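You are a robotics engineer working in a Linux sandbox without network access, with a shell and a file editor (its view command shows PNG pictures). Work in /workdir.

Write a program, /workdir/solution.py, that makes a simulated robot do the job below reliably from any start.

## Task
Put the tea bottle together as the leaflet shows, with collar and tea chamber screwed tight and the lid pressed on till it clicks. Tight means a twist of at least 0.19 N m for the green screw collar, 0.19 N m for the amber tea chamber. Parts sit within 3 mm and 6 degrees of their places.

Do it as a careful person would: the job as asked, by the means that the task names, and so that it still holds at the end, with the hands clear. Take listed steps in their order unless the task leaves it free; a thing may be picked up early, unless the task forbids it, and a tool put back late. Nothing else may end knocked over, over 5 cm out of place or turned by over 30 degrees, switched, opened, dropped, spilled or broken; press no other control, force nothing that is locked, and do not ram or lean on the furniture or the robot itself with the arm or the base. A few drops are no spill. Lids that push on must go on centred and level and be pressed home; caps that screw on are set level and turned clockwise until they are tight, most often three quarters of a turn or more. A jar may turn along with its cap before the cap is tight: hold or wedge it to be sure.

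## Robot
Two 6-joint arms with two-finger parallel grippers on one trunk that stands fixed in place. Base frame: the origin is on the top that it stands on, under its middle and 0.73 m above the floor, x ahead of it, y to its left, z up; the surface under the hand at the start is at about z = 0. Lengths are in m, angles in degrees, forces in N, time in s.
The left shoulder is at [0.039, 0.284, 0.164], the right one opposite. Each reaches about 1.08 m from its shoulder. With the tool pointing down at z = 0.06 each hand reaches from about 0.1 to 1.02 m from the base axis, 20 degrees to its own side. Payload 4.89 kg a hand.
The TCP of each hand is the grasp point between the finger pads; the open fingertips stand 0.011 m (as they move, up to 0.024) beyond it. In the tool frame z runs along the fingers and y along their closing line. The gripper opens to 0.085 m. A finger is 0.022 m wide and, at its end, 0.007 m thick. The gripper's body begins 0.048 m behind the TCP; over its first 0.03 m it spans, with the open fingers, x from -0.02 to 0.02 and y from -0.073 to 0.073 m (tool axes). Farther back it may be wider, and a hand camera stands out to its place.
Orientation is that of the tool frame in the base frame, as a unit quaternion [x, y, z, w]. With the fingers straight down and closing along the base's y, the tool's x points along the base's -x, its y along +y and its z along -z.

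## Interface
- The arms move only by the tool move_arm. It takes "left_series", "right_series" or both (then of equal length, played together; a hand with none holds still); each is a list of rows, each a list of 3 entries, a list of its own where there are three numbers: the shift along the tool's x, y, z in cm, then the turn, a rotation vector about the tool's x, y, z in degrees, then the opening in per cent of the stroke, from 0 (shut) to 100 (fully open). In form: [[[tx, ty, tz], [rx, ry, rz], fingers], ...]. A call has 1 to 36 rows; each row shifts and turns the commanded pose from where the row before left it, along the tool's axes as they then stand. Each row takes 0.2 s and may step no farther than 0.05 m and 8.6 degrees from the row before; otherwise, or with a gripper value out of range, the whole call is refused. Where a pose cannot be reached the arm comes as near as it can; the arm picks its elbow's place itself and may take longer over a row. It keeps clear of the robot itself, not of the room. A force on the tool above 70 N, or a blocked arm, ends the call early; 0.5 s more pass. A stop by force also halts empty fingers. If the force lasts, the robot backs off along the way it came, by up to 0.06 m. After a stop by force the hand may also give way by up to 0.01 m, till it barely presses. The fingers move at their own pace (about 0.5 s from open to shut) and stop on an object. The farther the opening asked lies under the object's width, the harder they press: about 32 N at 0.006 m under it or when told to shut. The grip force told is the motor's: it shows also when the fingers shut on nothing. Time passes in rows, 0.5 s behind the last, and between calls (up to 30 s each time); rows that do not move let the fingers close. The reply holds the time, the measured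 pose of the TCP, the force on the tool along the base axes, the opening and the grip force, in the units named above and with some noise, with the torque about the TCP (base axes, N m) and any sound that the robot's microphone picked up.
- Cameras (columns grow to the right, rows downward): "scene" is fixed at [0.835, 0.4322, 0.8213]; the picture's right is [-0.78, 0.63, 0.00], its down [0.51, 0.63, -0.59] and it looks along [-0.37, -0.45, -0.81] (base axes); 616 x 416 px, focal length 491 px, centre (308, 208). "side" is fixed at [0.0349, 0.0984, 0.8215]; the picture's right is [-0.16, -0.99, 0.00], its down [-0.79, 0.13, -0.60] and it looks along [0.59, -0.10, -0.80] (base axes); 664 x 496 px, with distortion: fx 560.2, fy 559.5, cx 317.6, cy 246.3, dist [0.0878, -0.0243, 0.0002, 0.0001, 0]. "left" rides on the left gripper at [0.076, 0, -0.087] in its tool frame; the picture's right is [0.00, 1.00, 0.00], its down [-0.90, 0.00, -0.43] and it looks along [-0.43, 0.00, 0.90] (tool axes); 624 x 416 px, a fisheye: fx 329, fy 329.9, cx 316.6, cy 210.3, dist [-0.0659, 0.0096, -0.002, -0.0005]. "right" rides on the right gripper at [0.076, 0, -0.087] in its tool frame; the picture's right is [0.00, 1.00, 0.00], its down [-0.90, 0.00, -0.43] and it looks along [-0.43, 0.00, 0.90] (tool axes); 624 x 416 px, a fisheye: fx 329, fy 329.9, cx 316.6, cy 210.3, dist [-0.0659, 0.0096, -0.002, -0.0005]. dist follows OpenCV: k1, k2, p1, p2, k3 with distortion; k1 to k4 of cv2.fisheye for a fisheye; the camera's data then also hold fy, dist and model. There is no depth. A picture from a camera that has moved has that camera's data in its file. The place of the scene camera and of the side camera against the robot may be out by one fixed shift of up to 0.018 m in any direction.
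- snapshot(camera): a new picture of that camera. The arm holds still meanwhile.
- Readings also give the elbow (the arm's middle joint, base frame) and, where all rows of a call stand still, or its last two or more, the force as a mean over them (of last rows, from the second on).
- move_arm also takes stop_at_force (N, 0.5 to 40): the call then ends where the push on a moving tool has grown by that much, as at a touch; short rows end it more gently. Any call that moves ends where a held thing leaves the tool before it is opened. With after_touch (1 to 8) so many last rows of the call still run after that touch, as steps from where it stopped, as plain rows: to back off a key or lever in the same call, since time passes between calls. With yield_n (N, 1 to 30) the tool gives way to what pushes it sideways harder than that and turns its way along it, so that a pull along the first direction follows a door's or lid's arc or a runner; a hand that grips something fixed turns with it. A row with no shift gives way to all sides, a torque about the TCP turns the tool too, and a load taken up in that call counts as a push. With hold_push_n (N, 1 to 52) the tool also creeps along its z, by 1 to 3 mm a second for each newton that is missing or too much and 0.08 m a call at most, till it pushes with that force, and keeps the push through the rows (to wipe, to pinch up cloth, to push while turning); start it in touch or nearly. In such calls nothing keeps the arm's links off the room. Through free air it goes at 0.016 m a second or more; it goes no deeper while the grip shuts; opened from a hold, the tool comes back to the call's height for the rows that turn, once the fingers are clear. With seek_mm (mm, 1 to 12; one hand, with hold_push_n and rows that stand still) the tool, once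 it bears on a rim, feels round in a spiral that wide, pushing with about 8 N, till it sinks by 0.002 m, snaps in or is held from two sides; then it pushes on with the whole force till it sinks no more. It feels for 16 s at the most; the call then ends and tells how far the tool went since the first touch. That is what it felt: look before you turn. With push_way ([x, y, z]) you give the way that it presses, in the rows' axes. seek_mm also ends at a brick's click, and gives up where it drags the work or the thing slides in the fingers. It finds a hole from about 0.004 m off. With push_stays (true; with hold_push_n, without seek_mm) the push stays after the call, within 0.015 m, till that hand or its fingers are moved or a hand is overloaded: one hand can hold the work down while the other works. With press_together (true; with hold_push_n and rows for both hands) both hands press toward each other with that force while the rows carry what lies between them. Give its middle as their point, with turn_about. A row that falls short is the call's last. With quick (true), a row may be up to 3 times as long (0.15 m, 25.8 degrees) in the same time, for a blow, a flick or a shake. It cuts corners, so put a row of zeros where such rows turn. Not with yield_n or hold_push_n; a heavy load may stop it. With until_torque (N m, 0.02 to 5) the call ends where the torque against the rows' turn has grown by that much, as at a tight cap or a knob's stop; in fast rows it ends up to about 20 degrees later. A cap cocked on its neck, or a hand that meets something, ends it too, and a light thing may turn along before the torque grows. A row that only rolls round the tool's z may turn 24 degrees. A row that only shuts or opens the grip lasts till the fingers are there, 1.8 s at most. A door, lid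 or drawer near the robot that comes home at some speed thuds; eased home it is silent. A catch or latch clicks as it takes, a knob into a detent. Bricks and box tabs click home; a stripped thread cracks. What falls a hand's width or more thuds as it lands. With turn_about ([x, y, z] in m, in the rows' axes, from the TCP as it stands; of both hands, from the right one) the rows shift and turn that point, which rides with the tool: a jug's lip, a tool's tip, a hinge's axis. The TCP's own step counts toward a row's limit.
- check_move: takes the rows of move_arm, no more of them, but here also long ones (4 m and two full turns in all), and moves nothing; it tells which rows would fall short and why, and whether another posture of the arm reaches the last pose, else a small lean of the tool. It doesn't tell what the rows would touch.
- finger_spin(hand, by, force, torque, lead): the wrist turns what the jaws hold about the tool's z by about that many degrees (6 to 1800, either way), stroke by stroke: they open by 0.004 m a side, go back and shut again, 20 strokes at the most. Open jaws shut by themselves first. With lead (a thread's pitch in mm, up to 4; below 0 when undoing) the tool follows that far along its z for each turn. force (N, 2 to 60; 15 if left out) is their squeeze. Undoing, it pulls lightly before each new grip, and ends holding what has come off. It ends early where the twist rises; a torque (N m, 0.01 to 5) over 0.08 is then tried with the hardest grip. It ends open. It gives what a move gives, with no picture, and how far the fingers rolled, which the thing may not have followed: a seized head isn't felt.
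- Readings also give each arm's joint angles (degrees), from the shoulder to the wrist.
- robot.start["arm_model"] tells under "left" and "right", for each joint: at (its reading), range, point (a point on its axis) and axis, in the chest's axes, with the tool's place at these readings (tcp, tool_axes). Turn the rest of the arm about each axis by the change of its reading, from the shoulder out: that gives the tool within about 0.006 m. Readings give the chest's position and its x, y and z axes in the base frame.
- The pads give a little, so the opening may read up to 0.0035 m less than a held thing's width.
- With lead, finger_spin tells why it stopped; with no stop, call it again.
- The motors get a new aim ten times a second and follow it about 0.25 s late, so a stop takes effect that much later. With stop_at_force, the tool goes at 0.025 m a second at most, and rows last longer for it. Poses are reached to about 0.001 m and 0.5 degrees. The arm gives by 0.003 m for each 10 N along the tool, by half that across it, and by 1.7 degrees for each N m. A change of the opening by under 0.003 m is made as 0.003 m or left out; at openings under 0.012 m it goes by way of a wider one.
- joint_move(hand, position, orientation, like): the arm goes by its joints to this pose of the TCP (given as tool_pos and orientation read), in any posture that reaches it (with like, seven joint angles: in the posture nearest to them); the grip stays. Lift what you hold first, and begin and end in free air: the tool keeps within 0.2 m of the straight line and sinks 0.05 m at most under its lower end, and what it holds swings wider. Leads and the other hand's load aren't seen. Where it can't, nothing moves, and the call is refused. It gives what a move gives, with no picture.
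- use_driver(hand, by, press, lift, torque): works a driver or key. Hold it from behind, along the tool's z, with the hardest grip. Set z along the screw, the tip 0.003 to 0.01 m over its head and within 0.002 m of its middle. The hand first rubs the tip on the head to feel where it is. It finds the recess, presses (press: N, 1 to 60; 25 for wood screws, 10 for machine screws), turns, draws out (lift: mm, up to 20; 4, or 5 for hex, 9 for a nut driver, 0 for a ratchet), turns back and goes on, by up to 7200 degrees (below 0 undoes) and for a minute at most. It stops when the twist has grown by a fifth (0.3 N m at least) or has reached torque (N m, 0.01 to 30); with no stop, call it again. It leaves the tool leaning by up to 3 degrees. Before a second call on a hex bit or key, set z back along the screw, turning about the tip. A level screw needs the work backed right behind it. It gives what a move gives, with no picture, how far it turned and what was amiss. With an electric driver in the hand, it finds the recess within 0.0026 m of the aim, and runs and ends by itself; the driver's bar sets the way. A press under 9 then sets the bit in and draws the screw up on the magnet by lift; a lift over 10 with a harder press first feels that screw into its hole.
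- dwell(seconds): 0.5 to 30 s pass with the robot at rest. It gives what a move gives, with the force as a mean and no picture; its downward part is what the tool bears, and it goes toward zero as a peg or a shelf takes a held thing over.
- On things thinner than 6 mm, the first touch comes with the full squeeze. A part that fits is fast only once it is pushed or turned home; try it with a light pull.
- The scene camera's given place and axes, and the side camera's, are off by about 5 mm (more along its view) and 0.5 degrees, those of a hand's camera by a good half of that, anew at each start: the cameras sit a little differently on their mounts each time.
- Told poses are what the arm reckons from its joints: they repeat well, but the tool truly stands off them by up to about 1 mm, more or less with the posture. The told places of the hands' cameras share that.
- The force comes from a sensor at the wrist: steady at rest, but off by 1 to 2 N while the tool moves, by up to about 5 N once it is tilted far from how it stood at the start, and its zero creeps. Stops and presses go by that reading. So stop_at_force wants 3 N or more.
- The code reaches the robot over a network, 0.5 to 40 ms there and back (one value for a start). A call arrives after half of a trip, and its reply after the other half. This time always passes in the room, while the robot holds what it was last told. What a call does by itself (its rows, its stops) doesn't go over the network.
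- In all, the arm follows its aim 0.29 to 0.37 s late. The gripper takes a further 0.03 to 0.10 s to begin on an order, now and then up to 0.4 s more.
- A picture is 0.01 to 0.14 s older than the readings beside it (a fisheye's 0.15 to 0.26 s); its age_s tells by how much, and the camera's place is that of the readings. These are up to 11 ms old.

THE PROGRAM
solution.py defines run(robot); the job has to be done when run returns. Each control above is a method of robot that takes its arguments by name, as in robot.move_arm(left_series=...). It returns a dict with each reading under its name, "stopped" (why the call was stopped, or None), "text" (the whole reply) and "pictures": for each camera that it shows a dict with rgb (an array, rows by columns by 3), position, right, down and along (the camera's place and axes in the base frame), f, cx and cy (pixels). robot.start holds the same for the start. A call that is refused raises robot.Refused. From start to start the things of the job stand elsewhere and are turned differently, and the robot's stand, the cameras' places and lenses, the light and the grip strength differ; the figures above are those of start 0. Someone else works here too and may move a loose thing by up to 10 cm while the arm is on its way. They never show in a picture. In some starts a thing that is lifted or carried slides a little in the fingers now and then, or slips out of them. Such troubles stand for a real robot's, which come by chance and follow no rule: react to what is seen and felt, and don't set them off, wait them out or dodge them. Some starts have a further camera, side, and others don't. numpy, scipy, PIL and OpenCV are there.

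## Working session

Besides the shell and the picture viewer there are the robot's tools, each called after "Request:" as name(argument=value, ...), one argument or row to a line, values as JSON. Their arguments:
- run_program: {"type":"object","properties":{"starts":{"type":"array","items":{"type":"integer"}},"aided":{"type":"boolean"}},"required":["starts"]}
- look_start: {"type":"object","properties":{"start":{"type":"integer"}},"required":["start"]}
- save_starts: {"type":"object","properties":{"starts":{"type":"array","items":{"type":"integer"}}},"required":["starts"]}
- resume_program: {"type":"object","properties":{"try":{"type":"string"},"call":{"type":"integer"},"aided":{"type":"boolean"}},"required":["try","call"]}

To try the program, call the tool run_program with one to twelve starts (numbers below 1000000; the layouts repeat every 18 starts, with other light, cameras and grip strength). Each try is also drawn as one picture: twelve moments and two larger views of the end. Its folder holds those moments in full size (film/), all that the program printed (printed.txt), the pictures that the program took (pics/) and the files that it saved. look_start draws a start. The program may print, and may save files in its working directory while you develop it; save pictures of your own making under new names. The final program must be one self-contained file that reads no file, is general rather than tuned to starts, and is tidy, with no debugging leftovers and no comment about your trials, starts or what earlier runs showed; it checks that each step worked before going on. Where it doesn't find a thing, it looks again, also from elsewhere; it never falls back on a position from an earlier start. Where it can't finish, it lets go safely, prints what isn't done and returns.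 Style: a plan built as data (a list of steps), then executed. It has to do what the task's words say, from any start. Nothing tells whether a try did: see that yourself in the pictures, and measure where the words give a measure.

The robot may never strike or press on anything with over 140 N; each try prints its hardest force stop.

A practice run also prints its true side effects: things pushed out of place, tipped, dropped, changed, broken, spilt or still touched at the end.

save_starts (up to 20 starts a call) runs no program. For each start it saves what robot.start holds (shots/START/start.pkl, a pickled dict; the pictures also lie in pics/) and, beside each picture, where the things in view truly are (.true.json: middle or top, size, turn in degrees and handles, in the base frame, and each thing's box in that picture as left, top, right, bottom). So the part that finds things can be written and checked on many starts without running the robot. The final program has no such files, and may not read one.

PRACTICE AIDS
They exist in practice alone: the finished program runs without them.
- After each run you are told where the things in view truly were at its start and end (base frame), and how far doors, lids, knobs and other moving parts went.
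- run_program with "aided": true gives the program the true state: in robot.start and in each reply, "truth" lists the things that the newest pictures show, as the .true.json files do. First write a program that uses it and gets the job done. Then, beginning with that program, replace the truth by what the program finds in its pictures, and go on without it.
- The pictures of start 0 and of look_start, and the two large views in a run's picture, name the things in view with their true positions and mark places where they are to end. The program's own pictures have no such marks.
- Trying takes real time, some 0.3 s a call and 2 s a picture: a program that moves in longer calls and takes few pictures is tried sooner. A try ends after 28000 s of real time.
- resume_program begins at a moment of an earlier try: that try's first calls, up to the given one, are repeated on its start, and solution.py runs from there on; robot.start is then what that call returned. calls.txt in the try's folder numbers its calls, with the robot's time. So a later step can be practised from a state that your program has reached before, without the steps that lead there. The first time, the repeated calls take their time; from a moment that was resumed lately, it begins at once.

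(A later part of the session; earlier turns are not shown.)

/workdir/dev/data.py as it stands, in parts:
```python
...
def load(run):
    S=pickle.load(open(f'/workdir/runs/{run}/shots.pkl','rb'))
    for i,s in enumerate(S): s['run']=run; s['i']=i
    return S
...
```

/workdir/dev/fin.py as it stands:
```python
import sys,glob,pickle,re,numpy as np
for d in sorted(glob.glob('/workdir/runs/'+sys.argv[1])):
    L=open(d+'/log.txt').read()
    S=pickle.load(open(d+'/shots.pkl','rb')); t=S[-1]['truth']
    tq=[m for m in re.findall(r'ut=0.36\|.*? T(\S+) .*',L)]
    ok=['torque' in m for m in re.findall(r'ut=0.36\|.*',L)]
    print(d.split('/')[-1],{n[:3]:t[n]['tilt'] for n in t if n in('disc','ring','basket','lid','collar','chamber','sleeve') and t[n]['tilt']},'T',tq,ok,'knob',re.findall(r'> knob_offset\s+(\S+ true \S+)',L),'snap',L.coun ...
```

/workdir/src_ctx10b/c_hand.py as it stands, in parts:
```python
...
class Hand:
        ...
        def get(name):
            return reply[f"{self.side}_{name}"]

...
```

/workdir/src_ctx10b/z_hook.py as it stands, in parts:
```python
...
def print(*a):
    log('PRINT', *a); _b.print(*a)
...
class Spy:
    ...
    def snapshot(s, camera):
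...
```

Request:
run_program(
  starts=[2003,2005,2006,2007,2011],
  aided=true,
)

```text
start 2003: the program ran to its end; ended at 711 s after 520 calls; force stops 0; side effects: none; picture: runs/049_start2003/film.png
truly, at the start (base frame, m): tea bottle body middle [0.485, -0.036, 0.063], turned 84.0 degrees; teal grip sleeve middle [0.456, -0.275, 0.034], turned 81.0 degrees; steel strainer basket middle [0.468, -0.2, 0.038], turned 81.0 degrees; orange seal ring middle [0.567, -0.216, 0.021], turned 81.0 degrees; steel sieve disc middle [0.556, 0.187, 0.022], turned 103.0 degrees; green screw collar middle [0.573, 0.113, 0.028], turned 103.0 degrees; amber tea chamber middle [0.475, 0.091, 0.037], turned 103.0 degrees; tea bottle lid middle [0.459, 0.165, 0.015], turned 103.0 degrees; grey tea bottle tray middle [0.511, -0.245, 0.012], turned 81.0 degrees; cream tea bottle tray middle [0.516, 0.139, 0.007], turned 103.0 degrees; tea bottle leaflet middle [0.244, -0.148, 0.133], turned 100.0 degrees
truly, at the end (base frame, m): tea bottle body middle [0.499, -0.035, 0.063], turned 11.0 degrees; teal grip sleeve middle [0.499, -0.035, 0.038], turned 33.0 degrees; steel strainer basket middle [0.499, -0.035, 0.107], turned 18.0 degrees; orange seal ring middle [0.5, -0.036, 0.129], turned -42.0 degrees; steel sieve disc middle [0.499, -0.035, 0.156], turned 20.0 degrees; green screw collar middle [0.499, -0.035, 0.134], turned 2.0 degrees; amber tea chamber middle [0.499, -0.035, 0.171], turned 64.0 degrees; tea bottle lid middle [0.499, -0.035, 0.201], turned 117.0 degrees; grey tea bottle tray middle [0.511, -0.245, 0.012], turned 81.0 degrees; tea bottle leaflet middle [0.244, -0.148, 0.133], turned 100.0 degrees; cream tea bottle tray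 middle [0.516, 0.139, 0.007], turned 103.0 degrees
the bottle is put together

start 2005: the program ran to its end; ended at 671 s after 488 calls; force stops 0; side effects: none; picture: runs/049_start2005/film.png
truly, at the start (base frame, m): tea bottle body middle [0.184, 0.04, 0.063], turned -54.0 degrees; teal grip sleeve middle [0.238, 0.235, 0.034], turned -94.0 degrees; steel strainer basket middle [0.233, 0.159, 0.038], turned -94.0 degrees; orange seal ring middle [0.133, 0.166, 0.021], turned -94.0 degrees; steel sieve disc middle [0.143, -0.234, 0.022], turned -91.0 degrees; green screw collar middle [0.145, -0.158, 0.028], turned -91.0 degrees; amber tea chamber middle [0.245, -0.16, 0.037], turned -91.0 degrees; tea bottle lid middle [0.243, -0.236, 0.015], turned -91.0 degrees; tea bottle leaflet middle [0.478, -0.06, 0.133], turned -105.0 degrees
truly, at the end (base frame, m): tea bottle body middle [0.186, 0.04, 0.063], turned -66.0 degrees; teal grip sleeve middle [0.185, 0.039, 0.038], turned -146.0 degrees; steel strainer basket middle [0.186, 0.04, 0.106], turned 57.0 degrees; orange seal ring middle [0.186, 0.041, 0.129], turned 116.0 degrees; steel sieve disc middle [0.186, 0.04, 0.156], turned -106.0 degrees; green screw collar middle [0.186, 0.04, 0.134], turned -134.0 degrees; amber tea chamber middle [0.186, 0.04, 0.171], turned -72.0 degrees; tea bottle lid middle [0.186, 0.04, 0.201], turned -93.0 degrees; tea bottle leaflet middle [0.478, -0.06, 0.133], turned -105.0 degrees; yellow t-shirt middle [0.383, 0.535, 0.011], its own corners (two of the hem, then the upper outer ends) [[0.493, 0.563, 0.013], [0.492, 0.487, 0.008], [0.413, 0.469, 0.009], [0.413, 0.598, 0.011]], the middle of its top edge [0.495, 0.54, 0.009], 28%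 lying open
the bottle is put together

start 2006: the program ran to its end; ended at 812 s after 588 calls; force stops 0; side effects: none; picture: runs/049_start2006/film.png
truly, at the start (base frame, m): tea bottle body middle [0.2, -0.014, 0.063], turned -128.0 degrees; teal grip sleeve middle [0.226, 0.235, 0.034], turned -92.0 degrees; steel strainer basket middle [0.223, 0.159, 0.038], turned -92.0 degrees; orange seal ring middle [0.124, 0.163, 0.021], turned -92.0 degrees; steel sieve disc middle [0.14, -0.227, 0.022], turned -92.0 degrees; green screw collar middle [0.143, -0.151, 0.028], turned -92.0 degrees; amber tea chamber middle [0.242, -0.155, 0.037], turned -92.0 degrees; tea bottle lid middle [0.24, -0.231, 0.015], turned -92.0 degrees; tea bottle leaflet middle [0.484, 0.014, 0.133], turned -71.0 degrees
truly, at the end (base frame, m): tea bottle body middle [0.194, -0.011, 0.063], turned -135.0 degrees; teal grip sleeve middle [0.194, -0.011, 0.038], turned -132.0 degrees; steel strainer basket middle [0.194, -0.011, 0.106], turned -37.0 degrees; orange seal ring middle [0.194, -0.012, 0.129], turned 34.0 degrees; steel sieve disc middle [0.194, -0.011, 0.156], turned -147.0 degrees; green screw collar middle [0.194, -0.011, 0.134], turned -135.0 degrees; amber tea chamber middle [0.194, -0.011, 0.171], turned -69.0 degrees; tea bottle lid middle [0.194, -0.011, 0.201], turned -129.0 degrees; tea bottle leaflet middle [0.484, 0.014, 0.133], turned -71.0 degrees; yellow t-shirt middle [0.383, 0.535, 0.011], its own corners (two of the hem, then the upper outer ends) [[0.493, 0.563, 0.013], [0.492, 0.487, 0.008], [0.413, 0.469, 0.009], [0.413, 0.598, 0.011]], the middle of its top edge [0.495, 0.54, 0.009], 28% lying open
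the bottle is put together

start 2007: the program ran to its end; ended at 724 s after 515 calls; force stops 0; side effects: none; picture: runs/049_start2007/film.png
truly, at the start (base frame, m): tea bottle body middle [0.203, -0.028, 0.063], turned -96.0 degrees; teal grip sleeve middle [0.234, 0.233, 0.034], turned -85.0 degrees; steel strainer basket middle [0.24, 0.158, 0.038], turned -85.0 degrees; orange seal ring middle [0.14, 0.15, 0.021], turned -85.0 degrees; steel sieve disc middle [0.125, -0.228, 0.022], turned -89.0 degrees; green screw collar middle [0.123, -0.152, 0.028], turned -89.0 degrees; amber tea chamber middle [0.223, -0.149, 0.037], turned -89.0 degrees; tea bottle lid middle [0.224, -0.225, 0.015], turned -89.0 degrees; tea bottle leaflet middle [0.491, -0.093, 0.133], turned -72.0 degrees
truly, at the end (base frame, m): tea bottle body middle [0.202, -0.015, 0.063], turned -163.0 degrees; teal grip sleeve middle [0.202, -0.015, 0.038], turned 154.0 degrees; steel strainer basket middle [0.202, -0.015, 0.106], turned -177.0 degrees; orange seal ring middle [0.201, -0.016, 0.129], turned -119.0 degrees; steel sieve disc middle [0.202, -0.015, 0.155], turned 149.0 degrees; green screw collar middle [0.202, -0.015, 0.134], turned 166.0 degrees; amber tea chamber middle [0.202, -0.015, 0.171], turned -108.0 degrees; tea bottle lid middle [0.202, -0.015, 0.201], turned -126.0 degrees; tea bottle leaflet middle [0.491, -0.093, 0.133], turned -72.0 degrees; yellow t-shirt middle [0.383, 0.535, 0.011], its own corners (two of the hem, then the upper outer ends) [[0.493, 0.563, 0.013], [0.492, 0.487, 0.008], [0.413, 0.469, 0.009], [0.412, 0.598, 0.011]], the middle of its top edge [0.495, 0.54, 0.009], 28% lying open
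the bottle is put together

start 2011: the program ran to its end; ended at 671 s after 499 calls; force stops 0; side effects: none; picture: runs/049_start2011/film.png
truly, at the start (base frame, m): tea bottle body middle [0.513, 0.026, 0.063], turned 56.0 degrees; teal grip sleeve middle [0.48, -0.238, 0.034], turned 90.0 degrees; steel strainer basket middle [0.48, -0.162, 0.038], turned 90.0 degrees; orange seal ring middle [0.58, -0.162, 0.021], turned 90.0 degrees; steel sieve disc middle [0.57, 0.223, 0.022], turned 85.0 degrees; green screw collar middle [0.563, 0.147, 0.028], turned 85.0 degrees; amber tea chamber middle [0.463, 0.157, 0.037], turned 85.0 degrees; tea bottle lid middle [0.47, 0.233, 0.015], turned 85.0 degrees; grey tea bottle tray middle [0.53, -0.2, 0.012], turned 90.0 degrees; cream tea bottle tray middle [0.516, 0.19, 0.007], turned 85.0 degrees; tea bottle leaflet middle [0.181, -0.028, 0.133], turned 84.0 degrees
truly, at the end (base frame, m): tea bottle body middle [0.516, 0.025, 0.063], turned 12.0 degrees; teal grip sleeve middle [0.517, 0.025, 0.038], turned 29.0 degrees; steel strainer basket middle [0.516, 0.025, 0.107], turned 161.0 degrees; orange seal ring middle [0.516, 0.026, 0.129], turned 86.0 degrees; steel sieve disc middle [0.516, 0.025, 0.156], turned 38.0 degrees; green screw collar middle [0.516, 0.025, 0.134], turned -12.0 degrees; amber tea chamber middle [0.516, 0.025, 0.171], turned 54.0 degrees; tea bottle lid middle [0.516, 0.025, 0.201], turned 116.0 degrees; cream tea bottle tray middle [0.516, 0.19, 0.007], turned 85.0 degrees; grey tea bottle tray middle [0.53, -0.2, 0.012], turned 90.0 degrees; yellow t-shirt middle [0.317, -0.535, 0.011], its own corners (two of the hem, then the upper outer ends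) [[0.207, -0.563, 0.013], [0.208, -0.487, 0.008], [0.287, -0.469, 0.009], [0.288, -0.598, 0.011]], the middle of its top edge [0.205, -0.54, 0.009], 28% lying open
the bottle is put together
```

```bash
cd /workdir && cp good_048.py solution.py && python3 dev/fin.py '049*' | cut -c1-330; grep -n "ut=0\." runs/049_start2007/log.txt runs/049_start2003/log.txt | cut -d: -f3- | cut -c1-230; grep "~ body" runs/049_start2007/log.txt
```

```text
049_start2003 {} T ['-0.03', '-0.04'] [True, True] knob ['0.4 true 0'] snap 1 ['cpu 19'] 15
049_start2005 {'dis': 1} T ['-0.02', '-0.04'] [True, True] knob ['0.1 true 1'] snap 1 ['cpu 18'] 15
049_start2006 {'dis': 3} T ['-0.03', '-0.10'] [True, True] knob ['0.6 true 2'] snap 1 ['cpu 21'] 19
049_start2007 {'dis': 3} T ['-0.02', '-0.01'] [True, True] knob ['0.4 true 3'] snap 1 ['cpu 18'] 16
049_start2011 {'dis': 1} T ['-0.02', '-0.04'] [True, True] knob ['0.2 true 1'] snap 1 ['cpu 18'] 15
#251 t356 R n26 push=14.0 ut=0.12| 202.8 -25.7 147.0 h77 l0.2 F[-0.2,3.9,12.6] T0.04 c43.0 w50.1 g16.8 
#263 t377 R n26 push=14.0 ut=0.12| 202.3 -24.5 142.9 h77 l0.2 F[-1.0,-0.1,12.7] T0.05 c43.0 w51.6 g18.7 
#273 t394 R n26 push=14.0 ut=0.12| 202.8 -23.4 142.0 h220 l0.1 F[0.7,0.3,0.6] T0.01 c43.0 w51.9 g18.5 r16: the torque grew by the amount asked
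#284 t409 R n35 push=36.0 ut=0.36| 202.9 -21.4 162.7 h284 l0.2 F[0.5,0.6,1.9] T-0.02 c30.0 w43.2 g23.2 r5: the torque grew by the amount asked
#412 t570 R n26 push=14.0 ut=0.12| 203.0 -20.2 196.4 h77 l0.6 F[-1.8,0.1,13.0] T0.05 c44.0 w51.9 g18.2 
#424 t592 R n26 push=14.0 ut=0.12| 201.8 -18.4 192.3 h77 l0.3 F[-1.7,1.3,11.8] T0.03 c44.0 w50.4 g18.3 
#437 t613 R n26 push=14.0 ut=0.12| 201.6 -16.3 188.4 h261 l0.5 F[-0.2,-0.3,2.1] T-0.05 c44.0 w50.1 g15.3 r12: the torque grew by the amount asked
#450 t633 R n35 push=36.0 ut=0.36| 201.7 -13.4 214.3 h268 l0.3 F[-0.2,-0.5,2.9] T-0.01 c30.0 w45.6 g23.2 r15: the torque grew by the amount asked
#287 t383 L n26 push=14.0 ut=0.12| 486.6 -37.3 146.8 h350 l0.8 F[2.6,1.3,13.0] T0.03 c43.0 w51.2 g20.3 
#298 t405 L n26 push=14.0 ut=0.12| 489.2 -37.6 142.4 h350 l0.3 F[2.1,0.8,14.3] T0.03 c43.0 w50.4 g18.8 
#308 t423 L n26 push=14.0 ut=0.12| 489.9 -37.9 135.2 h120 l0.5 F[0.0,1.6,0.4] T0.00 c43.0 w50.4 g19.0 r17: the torque grew by the amount asked
#320 t438 L n35 push=36.0 ut=0.36| 492.8 -37.1 163.1 h197 l0.5 F[-0.4,0.5,2.7] T-0.03 c30.0 w43.5 g20.8 r6: the torque grew by the amount asked
#411 t557 L n26 push=14.0 ut=0.12| 493.1 -37.0 194.8 h351 l0.5 F[0.6,2.8,13.4] T0.03 c44.0 w50.4 g18.3 
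#424 t580 L n26 push=14.0 ut=0.12| 494.1 -35.9 190.4 h351 l0.4 F[1.5,1.6,13.1] T0.05 c44.0 w51.5 g20.8 
#436 t598 L n26 push=14.0 ut=0.12| 495.1 -37.1 192.9 h181 l0.2 F[0.6,-0.7,1.4] T-0.10 c44.0 w51.5 g20.8 r11: the torque grew by the amount asked
#448 t615 L n35 push=36.0 ut=0.36| 498.3 -36.3 214.5 h183 l0.9 F[-0.2,0.2,2.3] T-0.04 c30.0 w46.7 g20.8 r14: the torque grew by the amount asked
     ~ body [0.202,-0.026,0.063] tilt 1 yaw -106.0
     ~ body [0.203,-0.024,0.063] tilt 0 yaw -121.0
     ~ body [0.203,-0.022,0.063] tilt 0 yaw -123.0
     ~ body [0.202,-0.02,0.063] tilt 1 yaw -128.0
     ~ body [0.201,-0.018,0.063] tilt 0 yaw -133.0
     ~ body [0.202,-0.016,0.063] tilt 0 yaw -159.0
```

```bash
cd /workdir && for s in 2003 2011 2006; do ls runs/048_start$s/pics | grep -v json | tr '\n' ' ' | sed 's/.png//g; s/_left/L/g; s/_right/R/g'; echo; done; python3 - <<'E'
import cv2,glob,numpy as np,json
for s in (2003,2011,2006):
    F=sorted(glob.glob(f'/workdir/runs/048_start{s}/pics/*.png'))
    o=[]
    for i,f in enumerate(F):
        try: j=json.load(open(f[:-4]+'.json')); o.append('%d:%s'%(i,','.join('%.0f'%(1000*v) for v in j['position'])))
        except Exception as e: pass
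    print(s,' '.join(o[26:66]))
E
```

```text
000L 000R 000_scene 000_side 008L 011L 017R 021R 029L 032L 036L 040L 043L 051R 054R 058R 062R 065R 072R 075R 082R 085R 101R 104R 118R 121R 128R 131R 147R 151R 169R 172R 179R 182R 226R 231R 234R 247R 250R 267R 270R 278L 281L 289L 292L 305L 309L 314L 326L 338L 348L 362L 366L 372L 375L 389L 392L 395L 401L 404L 407L 414L 417L 426L 429L 441L 444L 450L 453L 461L 464L 475L 478L 483L 496L 512L 523L 537L 540L 544L 550L 553L 561L 564L 581L 584L 598L 601L 
000L 000R 000_scene 000_side 008L 011L 017R 021R 029L 032L 036L 040L 043L 051R 054R 058R 062R 065R 071R 075R 084R 088R 100R 103R 110R 113R 129R 132R 145R 149R 155R 158R 196R 201R 205R 221R 224R 240R 243R 251L 254L 263L 267L 284L 287L 292L 303L 318L 330L 342L 345L 352L 355L 367L 371L 374L 380L 383L 386L 392L 396L 404L 407L 420L 423L 429L 432L 440L 443L 455L 458L 463L 474L 488L 501L 513L 516L 520L 534L 549L 563L 570L 573L 581L 584L 600L 604L 617L 620L 
000L 000R 000_scene 000_side 008L 011L 017R 021R 029L 032L 036L 040L 043L 051R 054R 058R 062R 065R 074L 078L 087L 091L 102L 106L 112L 116L 122L 126L 135L 138L 155L 159L 165L 169L 204L 209L 212L 229L 232L 246L 250L 257R 260R 269R 272R 284R 287R 293R 306R 318R 331R 344R 348R 358R 361R 369R 372R 383R 386R 397R 400R 403R 418R 422R 431R 434R 445R 449R 455R 458R 466R 469R 480R 483R 488R 501R 512R 526R 539R 543R 547R 553L 567L 575R 578R 586R 589R 600R 603R 615R 618R 
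2003 26:392,-220,287 27:394,-221,203 28:471,-44,311 29:470,-44,310 30:396,-1,270 31:464,-131,269 32:547,-289,240 33:546,-290,154 34:547,-289,132 35:473,-43,270 36:472,-43,270 37:394,-1,272 38:466,-130,271 39:394,-1,270 40:465,-131,270 41:518,166,265 42:518,167,181 43:472,-27,276 44:472,-28,276 45:477,58,295 46:393,-64,294 47:524,-103,252 48:525,-103,248 49:528,-103,244 50:422,-70,264 51:482,59,287 52:399,-63,287 53:481,204,253 54:482,205,169 55:607,243,337 56:482,200,337 57:582,113,337 58:610,244,237 59:485,200,237 60:585,113,237 61:518,256,250 62:519,257,163 63:474,-25,299 64:473,-25,299 65:483,58,302
2011 26:501,17,310 27:500,16,310 28:424,55,270 29:501,-70,270 30:584,-238,240 31:582,-238,155 32:581,-238,131 33:503,19,270 34:503,18,270 35:423,54,271 36:502,-70,271 37:423,55,271 38:502,-70,270 39:488,169,266 40:489,168,181 41:500,35,277 42:498,34,277 43:493,121,294 44:423,-10,294 45:557,-34,251 46:558,-35,248 47:556,-36,244 48:447,-14,263 49:493,122,287 50:422,-9,286 51:493,222,254 52:493,223,168 53:610,281,337 54:489,230,337 55:594,149,336 56:615,276,237 57:492,226,236 58:598,145,237 59:537,160,259 60:537,160,174 61:509,31,311 62:509,28,312 63:494,122,302 64:422,-8,303 65:389,177,284
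2006 26:81,248,290 27:80,248,204 28:192,-2,311 29:191,-2,310 30:226,77,270 31:105,-7,269 32:122,237,241 33:123,236,154 34:125,236,130 35:192,-6,270 36:192,-4,270 37:226,77,272 38:104,-8,270 39:226,78,270 40:105,-6,269 41:103,-193,278 42:102,-193,194 43:202,-12,288 44:201,-11,288 45:103,-20,296 46:221,-107,295 47:265,21,252 48:265,22,248 49:265,23,246 50:227,-83,264 51:101,-18,288 52:217,-106,288 53:128,-274,270 54:128,-274,186 55:204,-1,319 56:204,-2,320 57:100,-18,303 58:218,-106,303 59:186,-25,304 60:186,-26,304 61:180,-36,302 62:179,-37,302 63:169,-50,287 64:169,-50,287 65:160,-62,266
```

```bash
cd /workdir && python3 - <<'E'
import cv2,glob,numpy as np
rows=[]
for s,idx in ((2003,(53,54,58,59,61,62)),(2011,(51,52,56,57,59,60)),(2006,(37,39,40,57,59,61)),(2006,(63,64,65,66,67,68))):
    F=sorted(glob.glob(f'/workdir/runs/048_start{s}/pics/*.png')); r=[]
    for i in idx:
        im=cv2.imread(F[i]); h,w=im.shape[:2]; im=cv2.resize(im[20:h-76,w//2-160:w//2+160],(260,260),interpolation=cv2.INTER_AREA)
        cv2.putText(im,'%d %s'%(s,F[i].split('/')[-1][:3]),(3,16),0,.55,(255,0,255),2); r.append(im)
    rows.append(np.hstack(r))
cv2.imwrite('v/a.png',np.vstack(rows))
E
```

```text
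(no output)
```

View /workdir/v/a.png

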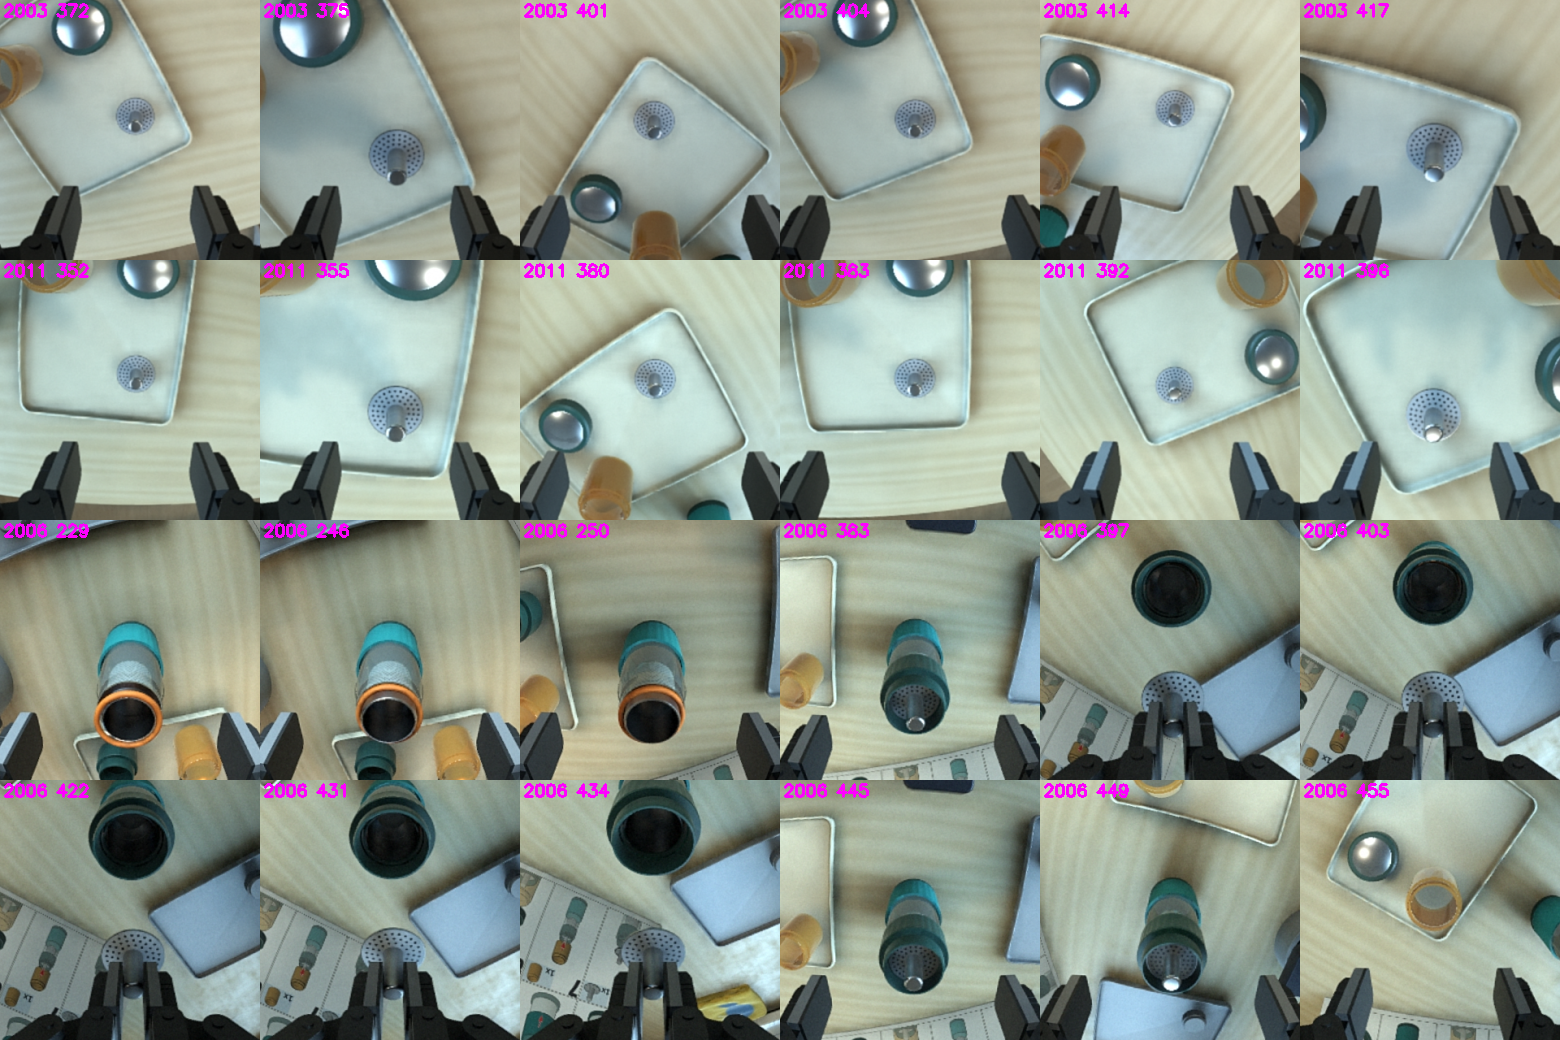

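```bash
cd /workdir && awk '/===== put disc/{p=1} /===== put chamber/{p=0} p' runs/049_start2006/log.txt | grep -v "snap\|spot_bottle" | grep "=====\|> \|saf\|PRINT\|~ disc" | cut -c1-170 | head -120
```

```text
===== put disc
     > choose disc right h255 p14 room 15.0 at [ 143. -222.   48.]
     > spot disc [ 138.7 -227.2   21.9] tilt 0.0 sc 0.56 ERR [-1.3 -0.2 -0.1] ttilt 0
#337 t475 R n5 saf=4.0| 140.4 -221.3 48.4 h255 l14.0 F[0.1,-0.2,0.8] T-0.02 c30.0 w29.9 g0.1 
     ~ disc [0.138,-0.227,0.022] tilt 0 yaw -92.0
     ~ disc [0.138,-0.227,0.19] tilt 0 yaw -92.0
     ~ disc [0.231,0.035,0.189] tilt 0 yaw -114.0
     > measure_load  disc [233.3  35.5 186.4] tilt 0.6 sc 0.55 ERR [ 1.3  0.5 -3.6] ttilt 0
     ~ disc [0.232,0.034,0.194] tilt 0 yaw -114.0
     > measure_load  disc [233.3  34.6 189.8] tilt 0.1 sc 0.54 ERR [ 1.3  0.6 -4.2] ttilt 0
     ~ disc [0.197,-0.014,0.194] tilt 0 yaw -114.0
     ~ disc [0.196,-0.014,0.179] tilt 0 yaw -114.0
     > line_up  [ 3.4  3.4 44.8]
#353 t495 R n14 saf=4.0| 200.7 -10.4 182.2 h233 l13.7 F[0.2,0.1,0.8] T-0.01 c0.0 w11.6 g37.5 r14: TOUCH
     ~ disc [0.197,-0.015,0.156] tilt 0 yaw -114.0
     ~ disc [0.197,-0.013,0.156] tilt 2 yaw -115.0
     > inspect disc [196.9 -13.5 155.4] tilt 3.0 sc 0.43 ERR [-0.1 -0.5 -0.6] ttilt 2 | 0.2 -0.5
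===== put disc
     > choose disc right h226 p3 room 15.0 at [198. -12. 182.]
#367 t514 R n4 saf=4.0| 198.5 -12.4 182.2 h225 l3.2 F[0.5,-0.3,0.6] T0.00 c30.0 w30.4 g0.0 
     ~ disc [0.197,-0.013,0.19] tilt 2 yaw -115.0
     ~ disc [0.232,0.035,0.19] tilt 1 yaw -107.0
     > measure_load  disc [232.8  36.  190.7] tilt 0.1 sc 0.47 ERR [ 0.8 -0.  -0.3] ttilt 1
     ~ disc [0.233,0.033,0.19] tilt 1 yaw -107.0
     > measure_load  disc [233.2  33.5 189.5] tilt 0.2 sc 0.44 ERR [ 0.2  0.5 -0.5] ttilt 1
     ~ disc [0.197,-0.014,0.19] tilt 1 yaw -107.0
     ~ disc [0.197,-0.014,0.175] tilt 1 yaw -107.0
     > line_up  [ 0.3 -0.6 41.8]
#380 t528 R n14 saf=4.0| 197.4 -14.3 182.7 h233 l0.6 F[-0.1,-0.4,0.9] T0.00 c0.0 w12.1 g37.8 r13: TOUCH
     ~ disc [0.197,-0.014,0.156] tilt 0 yaw -107.0
     ~ disc [0.198,-0.013,0.156] tilt 5 yaw -107.0
     > inspect disc [197.  -13.3 155.3] tilt 5.0 sc 0.43 ERR [-1.  -0.3 -0.7] ttilt 5 | 0.4 -0.6
===== put disc
     > choose disc right h228 p5 room 15.0 at [199. -12. 182.]
#394 t547 R n4 saf=4.0| 198.3 -11.8 182.3 h228 l4.9 F[-0.2,-0.1,0.4] T-0.01 c30.0 w29.9 g0.1 
     ~ disc [0.197,-0.012,0.19] tilt 5 yaw -107.0
     ~ disc [0.233,0.036,0.19] tilt 0 yaw -102.0
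     > measure_load  disc [233.5  35.1 189.5] tilt 0.2 sc 0.49 ERR [ 0.5  0.1 -0.5] ttilt 0
     > measure_load  disc [233.2  35.3 190.4] tilt 0.7 sc 0.50 ERR [ 0.2  0.3 -0.6] ttilt 1
     ~ disc [0.197,-0.014,0.191] tilt 1 yaw -102.0
     ~ disc [0.197,-0.014,0.176] tilt 1 yaw -102.0
     > line_up  [-0.4 -1.8 42.1]
#406 t560 R n14 saf=4.0| 197.1 -15.2 182.6 h233 l0.5 F[-0.1,0.2,0.6] T0.00 c0.0 w11.6 g38.3 r13: TOUCH
     ~ disc [0.198,-0.014,0.156] tilt 0 yaw -102.0
     ~ disc [0.197,-0.013,0.156] tilt 4 yaw -101.0
     > inspect disc [197.3 -12.6 154.8] tilt 4.9 sc 0.46 ERR [ 0.3  0.4 -1.2] ttilt 4 | 0.7 -1.1
===== put disc
     > choose disc right h276 p5 room 15.0 at [197. -10. 182.]
#420 t578 R n4 saf=4.0| 196.9 -9.9 182.0 h276 l5.0 F[-0.2,0.0,0.2] T0.01 c30.0 w29.9 g0.1 
     ~ disc [0.196,-0.013,0.191] tilt 5 yaw -101.0
     ~ disc [0.233,0.035,0.191] tilt 1 yaw -144.0
     > measure_load  disc [233.1  34.7 189.8] tilt 0.3 sc 0.45 ERR [ 0.1  0.7 -1.2] ttilt 1
     > measure_load  disc [232.9  34.3 190.7] tilt 0.4 sc 0.45 ERR [-0.1  0.3 -0.3] ttilt 1
     ~ disc [0.197,-0.013,0.191] tilt 1 yaw -144.0
     ~ disc [0.197,-0.014,0.176] tilt 0 yaw -144.0
     > line_up  [ 0.8  0.7 42.3]
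#437 t598 R n14 saf=4.0| 198.1 -12.4 182.9 h233 l0.6 F[-0.4,-0.5,0.7] T0.00 c0.0 w12.1 g37.8 r13: TOUCH
     ~ disc [0.197,-0.013,0.156] tilt 0 yaw -144.0
     ~ disc [0.197,-0.013,0.156] tilt 3 yaw -143.0
     > inspect disc [196.5 -13.  156.1] tilt 3.6 sc 0.42 ERR [-0.5  0.   0.1] ttilt 3 | 0.1 0.2
```

```bash
cd /workdir && cat > solution.py <<'E'
def run(robot):
    seen = {}
    for camera in ("scene", "left", "right"):
        for thing in robot.snapshot(camera=camera).get("truth") or []:
            if "tilt" in thing:
                seen[thing["name"].split()[-1]] = thing["tilt"]
    print("tilts", seen)
E
for s in 2000 2001 2002 2003 2004 2005 2006 2007 2008 2009 2010 2011; do echo $s $(tail -1 runs/048_start$s/calls.txt); done
```

```text
2000 504 698.3 s move_arm
2001 495 677.4 s move_arm
2002 593 835.2 s move_arm
2003 553 784.8 s move_arm
2004 495 707.8 s move_arm
2005 622 846.5 s move_arm
2006 571 787.0 s move_arm
2007 477 679.8 s move_arm
2008 553 766.5 s move_arm
2009 524 704.3 s move_arm
2010 522 751.1 s move_arm
2011 572 792.9 s move_arm
```

Request:
resume_program(
  try="048_start2006",
  call=571,
  aided=true,
)

```text
start 2006: the program ran to its end; ended at 787 s after 3 calls; force stops 0; side effects: none; picture: runs/050_start2006/film.png
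truly, at the start (base frame, m): tea bottle body middle [0.2, -0.014, 0.063], turned -128.0 degrees; teal grip sleeve middle [0.226, 0.235, 0.034], turned -92.0 degrees; steel strainer basket middle [0.223, 0.159, 0.038], turned -92.0 degrees; orange seal ring middle [0.124, 0.163, 0.021], turned -92.0 degrees; steel sieve disc middle [0.14, -0.227, 0.022], turned -92.0 degrees; green screw collar middle [0.143, -0.151, 0.028], turned -92.0 degrees; amber tea chamber middle [0.242, -0.155, 0.037], turned -92.0 degrees; tea bottle lid middle [0.24, -0.231, 0.015], turned -92.0 degrees; tea bottle leaflet middle [0.484, 0.014, 0.133], turned -71.0 degrees
truly, at the end (base frame, m): tea bottle body middle [0.198, -0.012, 0.063], turned -138.0 degrees; teal grip sleeve middle [0.197, -0.013, 0.038], turned -138.0 degrees; steel strainer basket middle [0.198, -0.012, 0.107], turned 134.0 degrees; orange seal ring middle [0.198, -0.012, 0.129], turned -170.0 degrees; steel sieve disc middle [0.198, -0.012, 0.156], turned -116.0 degrees; green screw collar middle [0.198, -0.012, 0.134], turned -131.0 degrees; amber tea chamber middle [0.198, -0.012, 0.171], turned -64.0 degrees; tea bottle lid middle [0.198, -0.012, 0.201], turned -129.0 degrees; tea bottle leaflet middle [0.484, 0.014, 0.133], turned -71.0 degrees; yellow t-shirt middle [0.383, 0.535, 0.011], its own corners (two of the hem, then the upper outer ends) [[0.493, 0.563, 0.013], [0.492, 0.487, 0.008], [0.413, 0.469, 0.009], [0.413, 0.598, 0.011]], the middle of its top edge [0.495, 0.54, 0.009], 28% lying open
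tilts {'body': 0, 'sleeve': 0, 'basket': 0, 'ring': 0, 'disc': 3, 'collar': 0, 'chamber': 0, 'lid': 0, 'leaflet': 0}
```

```bash
cd /workdir && head -3 solution.py && ls -la good_048.py
```

```text
def run(robot):
    seen = {}
    for camera in ("scene", "left", "right"):
-rw-r--r-- 1 agent agent 83580 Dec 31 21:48 good_048.py
```

Request:
resume_program(
  try="048_start2007",
  call=477,
  aided=true,
)

```text
start 2007: the program ran to its end; ended at 680 s after 3 calls; force stops 0; side effects: none; picture: runs/051_start2007/film.png
truly, at the start (base frame, m): tea bottle body middle [0.203, -0.028, 0.063], turned -96.0 degrees; teal grip sleeve middle [0.234, 0.233, 0.034], turned -85.0 degrees; steel strainer basket middle [0.24, 0.158, 0.038], turned -85.0 degrees; orange seal ring middle [0.14, 0.15, 0.021], turned -85.0 degrees; steel sieve disc middle [0.125, -0.228, 0.022], turned -89.0 degrees; green screw collar middle [0.123, -0.152, 0.028], turned -89.0 degrees; amber tea chamber middle [0.223, -0.149, 0.037], turned -89.0 degrees; tea bottle lid middle [0.224, -0.225, 0.015], turned -89.0 degrees; tea bottle leaflet middle [0.491, -0.093, 0.133], turned -72.0 degrees
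truly, at the end (base frame, m): tea bottle body middle [0.206, -0.015, 0.063], turned -169.0 degrees; teal grip sleeve middle [0.206, -0.016, 0.038], turned 141.0 degrees; steel strainer basket middle [0.205, -0.015, 0.106], turned 176.0 degrees; orange seal ring middle [0.205, -0.016, 0.129], turned -125.0 degrees; steel sieve disc middle [0.206, -0.015, 0.156], turned -122.0 degrees; green screw collar middle [0.206, -0.015, 0.134], turned 158.0 degrees; amber tea chamber middle [0.206, -0.015, 0.171], turned -93.0 degrees; tea bottle lid middle [0.206, -0.015, 0.201], turned -126.0 degrees; tea bottle leaflet middle [0.491, -0.093, 0.133], turned -72.0 degrees; yellow t-shirt middle [0.383, 0.535, 0.011], its own corners (two of the hem, then the upper outer ends) [[0.493, 0.563, 0.013], [0.492, 0.487, 0.008], [0.413, 0.469, 0.009], [0.412, 0.598, 0.011]], the middle of its top edge [0.495, 0.54, 0.009], 28% lying open
tilts {'body': 0, 'sleeve': 0, 'basket': 0, 'ring': 0, 'disc': 1, 'collar': 0, 'chamber': 0, 'lid': 0, 'leaflet': 0}
```

Request:
resume_program(
  try="048_start2009",
  call=524,
  aided=true,
)

```text
start 2009: the program ran to its end; ended at 704 s after 3 calls; force stops 0; side effects: none; picture: runs/052_start2009/film.png
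truly, at the start (base frame, m): tea bottle body middle [0.212, -0.038, 0.063], turned -61.0 degrees; teal grip sleeve middle [0.226, 0.237, 0.034], turned -93.0 degrees; steel strainer basket middle [0.223, 0.161, 0.038], turned -93.0 degrees; orange seal ring middle [0.123, 0.166, 0.021], turned -93.0 degrees; steel sieve disc middle [0.133, -0.22, 0.022], turned -95.0 degrees; green screw collar middle [0.14, -0.144, 0.028], turned -95.0 degrees; amber tea chamber middle [0.239, -0.153, 0.037], turned -95.0 degrees; tea bottle lid middle [0.233, -0.229, 0.015], turned -95.0 degrees; tea bottle leaflet middle [0.509, -0.043, 0.133], turned -74.0 degrees
truly, at the end (base frame, m): tea bottle body middle [0.216, -0.027, 0.063], turned -98.0 degrees; teal grip sleeve middle [0.217, -0.027, 0.038], turned 149.0 degrees; steel strainer basket middle [0.215, -0.027, 0.106], turned -156.0 degrees; orange seal ring middle [0.215, -0.027, 0.129], turned -96.0 degrees; steel sieve disc middle [0.216, -0.027, 0.156], turned -118.0 degrees; green screw collar middle [0.216, -0.027, 0.134], turned -166.0 degrees; amber tea chamber middle [0.216, -0.027, 0.171], turned -105.0 degrees; tea bottle lid middle [0.216, -0.027, 0.201], turned -165.0 degrees; tea bottle leaflet middle [0.509, -0.043, 0.133], turned -74.0 degrees; yellow t-shirt middle [0.383, 0.535, 0.011], its own corners (two of the hem, then the upper outer ends) [[0.493, 0.563, 0.013], [0.492, 0.487, 0.008], [0.413, 0.469, 0.009], [0.412, 0.598, 0.011]], the middle of its top edge [0.495, 0.54, 0.009], 28% lying open
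tilts {'body': 0, 'sleeve': 0, 'basket': 0, 'ring': 0, 'disc': 2, 'collar': 0, 'chamber': 0, 'lid': 0, 'leaflet': 0}
```

Request:
resume_program(
  try="048_start2005",
  call=622,
  aided=true,
)

```text
start 2005: the program ran to its end; ended at 846 s after 3 calls; force stops 0; side effects: none; picture: runs/053_start2005/film.png
truly, at the start (base frame, m): tea bottle body middle [0.184, 0.04, 0.063], turned -54.0 degrees; teal grip sleeve middle [0.238, 0.235, 0.034], turned -94.0 degrees; steel strainer basket middle [0.233, 0.159, 0.038], turned -94.0 degrees; orange seal ring middle [0.133, 0.166, 0.021], turned -94.0 degrees; steel sieve disc middle [0.143, -0.234, 0.022], turned -91.0 degrees; green screw collar middle [0.145, -0.158, 0.028], turned -91.0 degrees; amber tea chamber middle [0.245, -0.16, 0.037], turned -91.0 degrees; tea bottle lid middle [0.243, -0.236, 0.015], turned -91.0 degrees; tea bottle leaflet middle [0.478, -0.06, 0.133], turned -105.0 degrees
truly, at the end (base frame, m): tea bottle body middle [0.189, 0.042, 0.063], turned -67.0 degrees; teal grip sleeve middle [0.188, 0.042, 0.038], turned -153.0 degrees; steel strainer basket middle [0.188, 0.042, 0.106], turned -131.0 degrees; orange seal ring middle [0.188, 0.041, 0.129], turned -142.0 degrees; steel sieve disc middle [0.189, 0.042, 0.156], turned -105.0 degrees; green screw collar middle [0.189, 0.042, 0.134], turned -136.0 degrees; amber tea chamber middle [0.189, 0.042, 0.171], turned -76.0 degrees; tea bottle lid middle [0.189, 0.042, 0.201], turned -93.0 degrees; tea bottle leaflet middle [0.478, -0.06, 0.133], turned -105.0 degrees; yellow t-shirt middle [0.383, 0.535, 0.011], its own corners (two of the hem, then the upper outer ends) [[0.493, 0.563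, 0.013], [0.492, 0.487, 0.008], [0.413, 0.469, 0.009], [0.413, 0.598, 0.011]], the middle of its top edge [0.495, 0.54, 0.009], 28% lying open
tilts {'body': 0, 'sleeve': 0, 'basket': 0, 'ring': 0, 'disc': 2, 'collar': 0, 'chamber': 0, 'lid': 0, 'leaflet': 0}
```

Request:
resume_program(
  try="048_start2003",
  call=553,
  aided=true,
)

```text
start 2003: the program ran to its end; ended at 785 s after 3 calls; force stops 0; side effects: none; picture: runs/054_start2003/film.png
truly, at the start (base frame, m): tea bottle body middle [0.485, -0.036, 0.063], turned 84.0 degrees; teal grip sleeve middle [0.456, -0.275, 0.034], turned 81.0 degrees; steel strainer basket middle [0.468, -0.2, 0.038], turned 81.0 degrees; orange seal ring middle [0.567, -0.216, 0.021], turned 81.0 degrees; steel sieve disc middle [0.556, 0.187, 0.022], turned 103.0 degrees; green screw collar middle [0.573, 0.113, 0.028], turned 103.0 degrees; amber tea chamber middle [0.475, 0.091, 0.037], turned 103.0 degrees; tea bottle lid middle [0.459, 0.165, 0.015], turned 103.0 degrees; grey tea bottle tray middle [0.511, -0.245, 0.012], turned 81.0 degrees; cream tea bottle tray middle [0.516, 0.139, 0.007], turned 103.0 degrees; tea bottle leaflet middle [0.244, -0.148, 0.133], turned 100.0 degrees
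truly, at the end (base frame, m): tea bottle body middle [0.493, -0.037, 0.063], turned 60.0 degrees; teal grip sleeve middle [0.494, -0.037, 0.038], turned 81.0 degrees; steel strainer basket middle [0.494, -0.037, 0.106], turned 76.0 degrees; orange seal ring middle [0.494, -0.038, 0.129], turned 9.0 degrees; steel sieve disc middle [0.493, -0.037, 0.156], turned 118.0 degrees; green screw collar middle [0.493, -0.037, 0.134], turned 42.0 degrees; amber tea chamber middle [0.493, -0.037, 0.171], turned 94.0 degrees; tea bottle lid middle [0.493, -0.037, 0.201], turned 113.0 degrees; grey tea bottle tray middle [0.511, -0.245, 0.012], turned 81.0 degrees; tea bottle leaflet middle [0.244, -0.148, 0.133], turned 100.0 degrees; cream tea bottle tray middle [0.516, 0.139, 0.007], turned 103.0 degrees
tilts {'body': 0, 'sleeve': 0, 'basket': 0, 'ring': 0, 'disc': 0, 'collar': 0, 'chamber': 0, 'lid': 0, 'tray': 0, 'leaflet': 0}
```

Request:
resume_program(
  try="048_start2011",
  call=572,
  aided=true,
)

```text
start 2011: the program ran to its end; ended at 793 s after 3 calls; force stops 0; side effects: none; picture: runs/055_start2011/film.png
truly, at the start (base frame, m): tea bottle body middle [0.513, 0.026, 0.063], turned 56.0 degrees; teal grip sleeve middle [0.48, -0.238, 0.034], turned 90.0 degrees; steel strainer basket middle [0.48, -0.162, 0.038], turned 90.0 degrees; orange seal ring middle [0.58, -0.162, 0.021], turned 90.0 degrees; steel sieve disc middle [0.57, 0.223, 0.022], turned 85.0 degrees; green screw collar middle [0.563, 0.147, 0.028], turned 85.0 degrees; amber tea chamber middle [0.463, 0.157, 0.037], turned 85.0 degrees; tea bottle lid middle [0.47, 0.233, 0.015], turned 85.0 degrees; grey tea bottle tray middle [0.53, -0.2, 0.012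], turned 90.0 degrees; cream tea bottle tray middle [0.516, 0.19, 0.007], turned 85.0 degrees; tea bottle leaflet middle [0.181, -0.028, 0.133], turned 84.0 degrees
truly, at the end (base frame, m): tea bottle body middle [0.514, 0.027, 0.063], turned 35.0 degrees; teal grip sleeve middle [0.514, 0.027, 0.038], turned 59.0 degrees; steel strainer basket middle [0.514, 0.027, 0.107], turned 89.0 degrees; orange seal ring middle [0.514, 0.026, 0.129], turned 15.0 degrees; steel sieve disc middle [0.514, 0.027, 0.156], turned -24.0 degrees; green screw collar middle [0.514, 0.027, 0.134], turned 52.0 degrees; amber tea chamber middle [0.514, 0.027, 0.171], turned 56.0 degrees; tea bottle lid middle [0.514, 0.027, 0.201], turned 116.0 degrees; cream tea bottle tray middle [0.516, 0.19, 0.007], turned 85.0 degrees; grey tea bottle tray middle [0.53, -0.2, 0.012], turned 90.0 degrees; yellow t-shirt middle [0.317, -0.535, 0.011], its own corners (two of the hem, then the upper outer ends) [[0.207, -0.563, 0.013], [0.208, -0.487, 0.008], [0.287, -0.469, 0.009], [0.288, -0.598, 0.011]], the middle of its top edge [0.205, -0.54, 0.009], 28% lying open
tilts {'body': 0, 'sleeve': 0, 'basket': 0, 'ring': 0, 'disc': 4, 'collar': 0, 'chamber': 0, 'lid': 0, 'tray': 0}
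```

```bash
cd /workdir && cp solution.py dev/probe_tilt.py && cp good_048.py solution.py
```

```text
(no output)
```

```bash
cd /workdir && cp good_048.py solution.py && cmp solution.py runs/048_start2000/solution.py && echo "final build in place" && grep -n "open(\|pickle\|truth\|SPY\|print(" solution.py
```

```text
final build in place
1622:        print(f"{step.title}: {trouble}")
1648:    print("not done: " + "; ".join(left) if left else "the bottle is put together")
```

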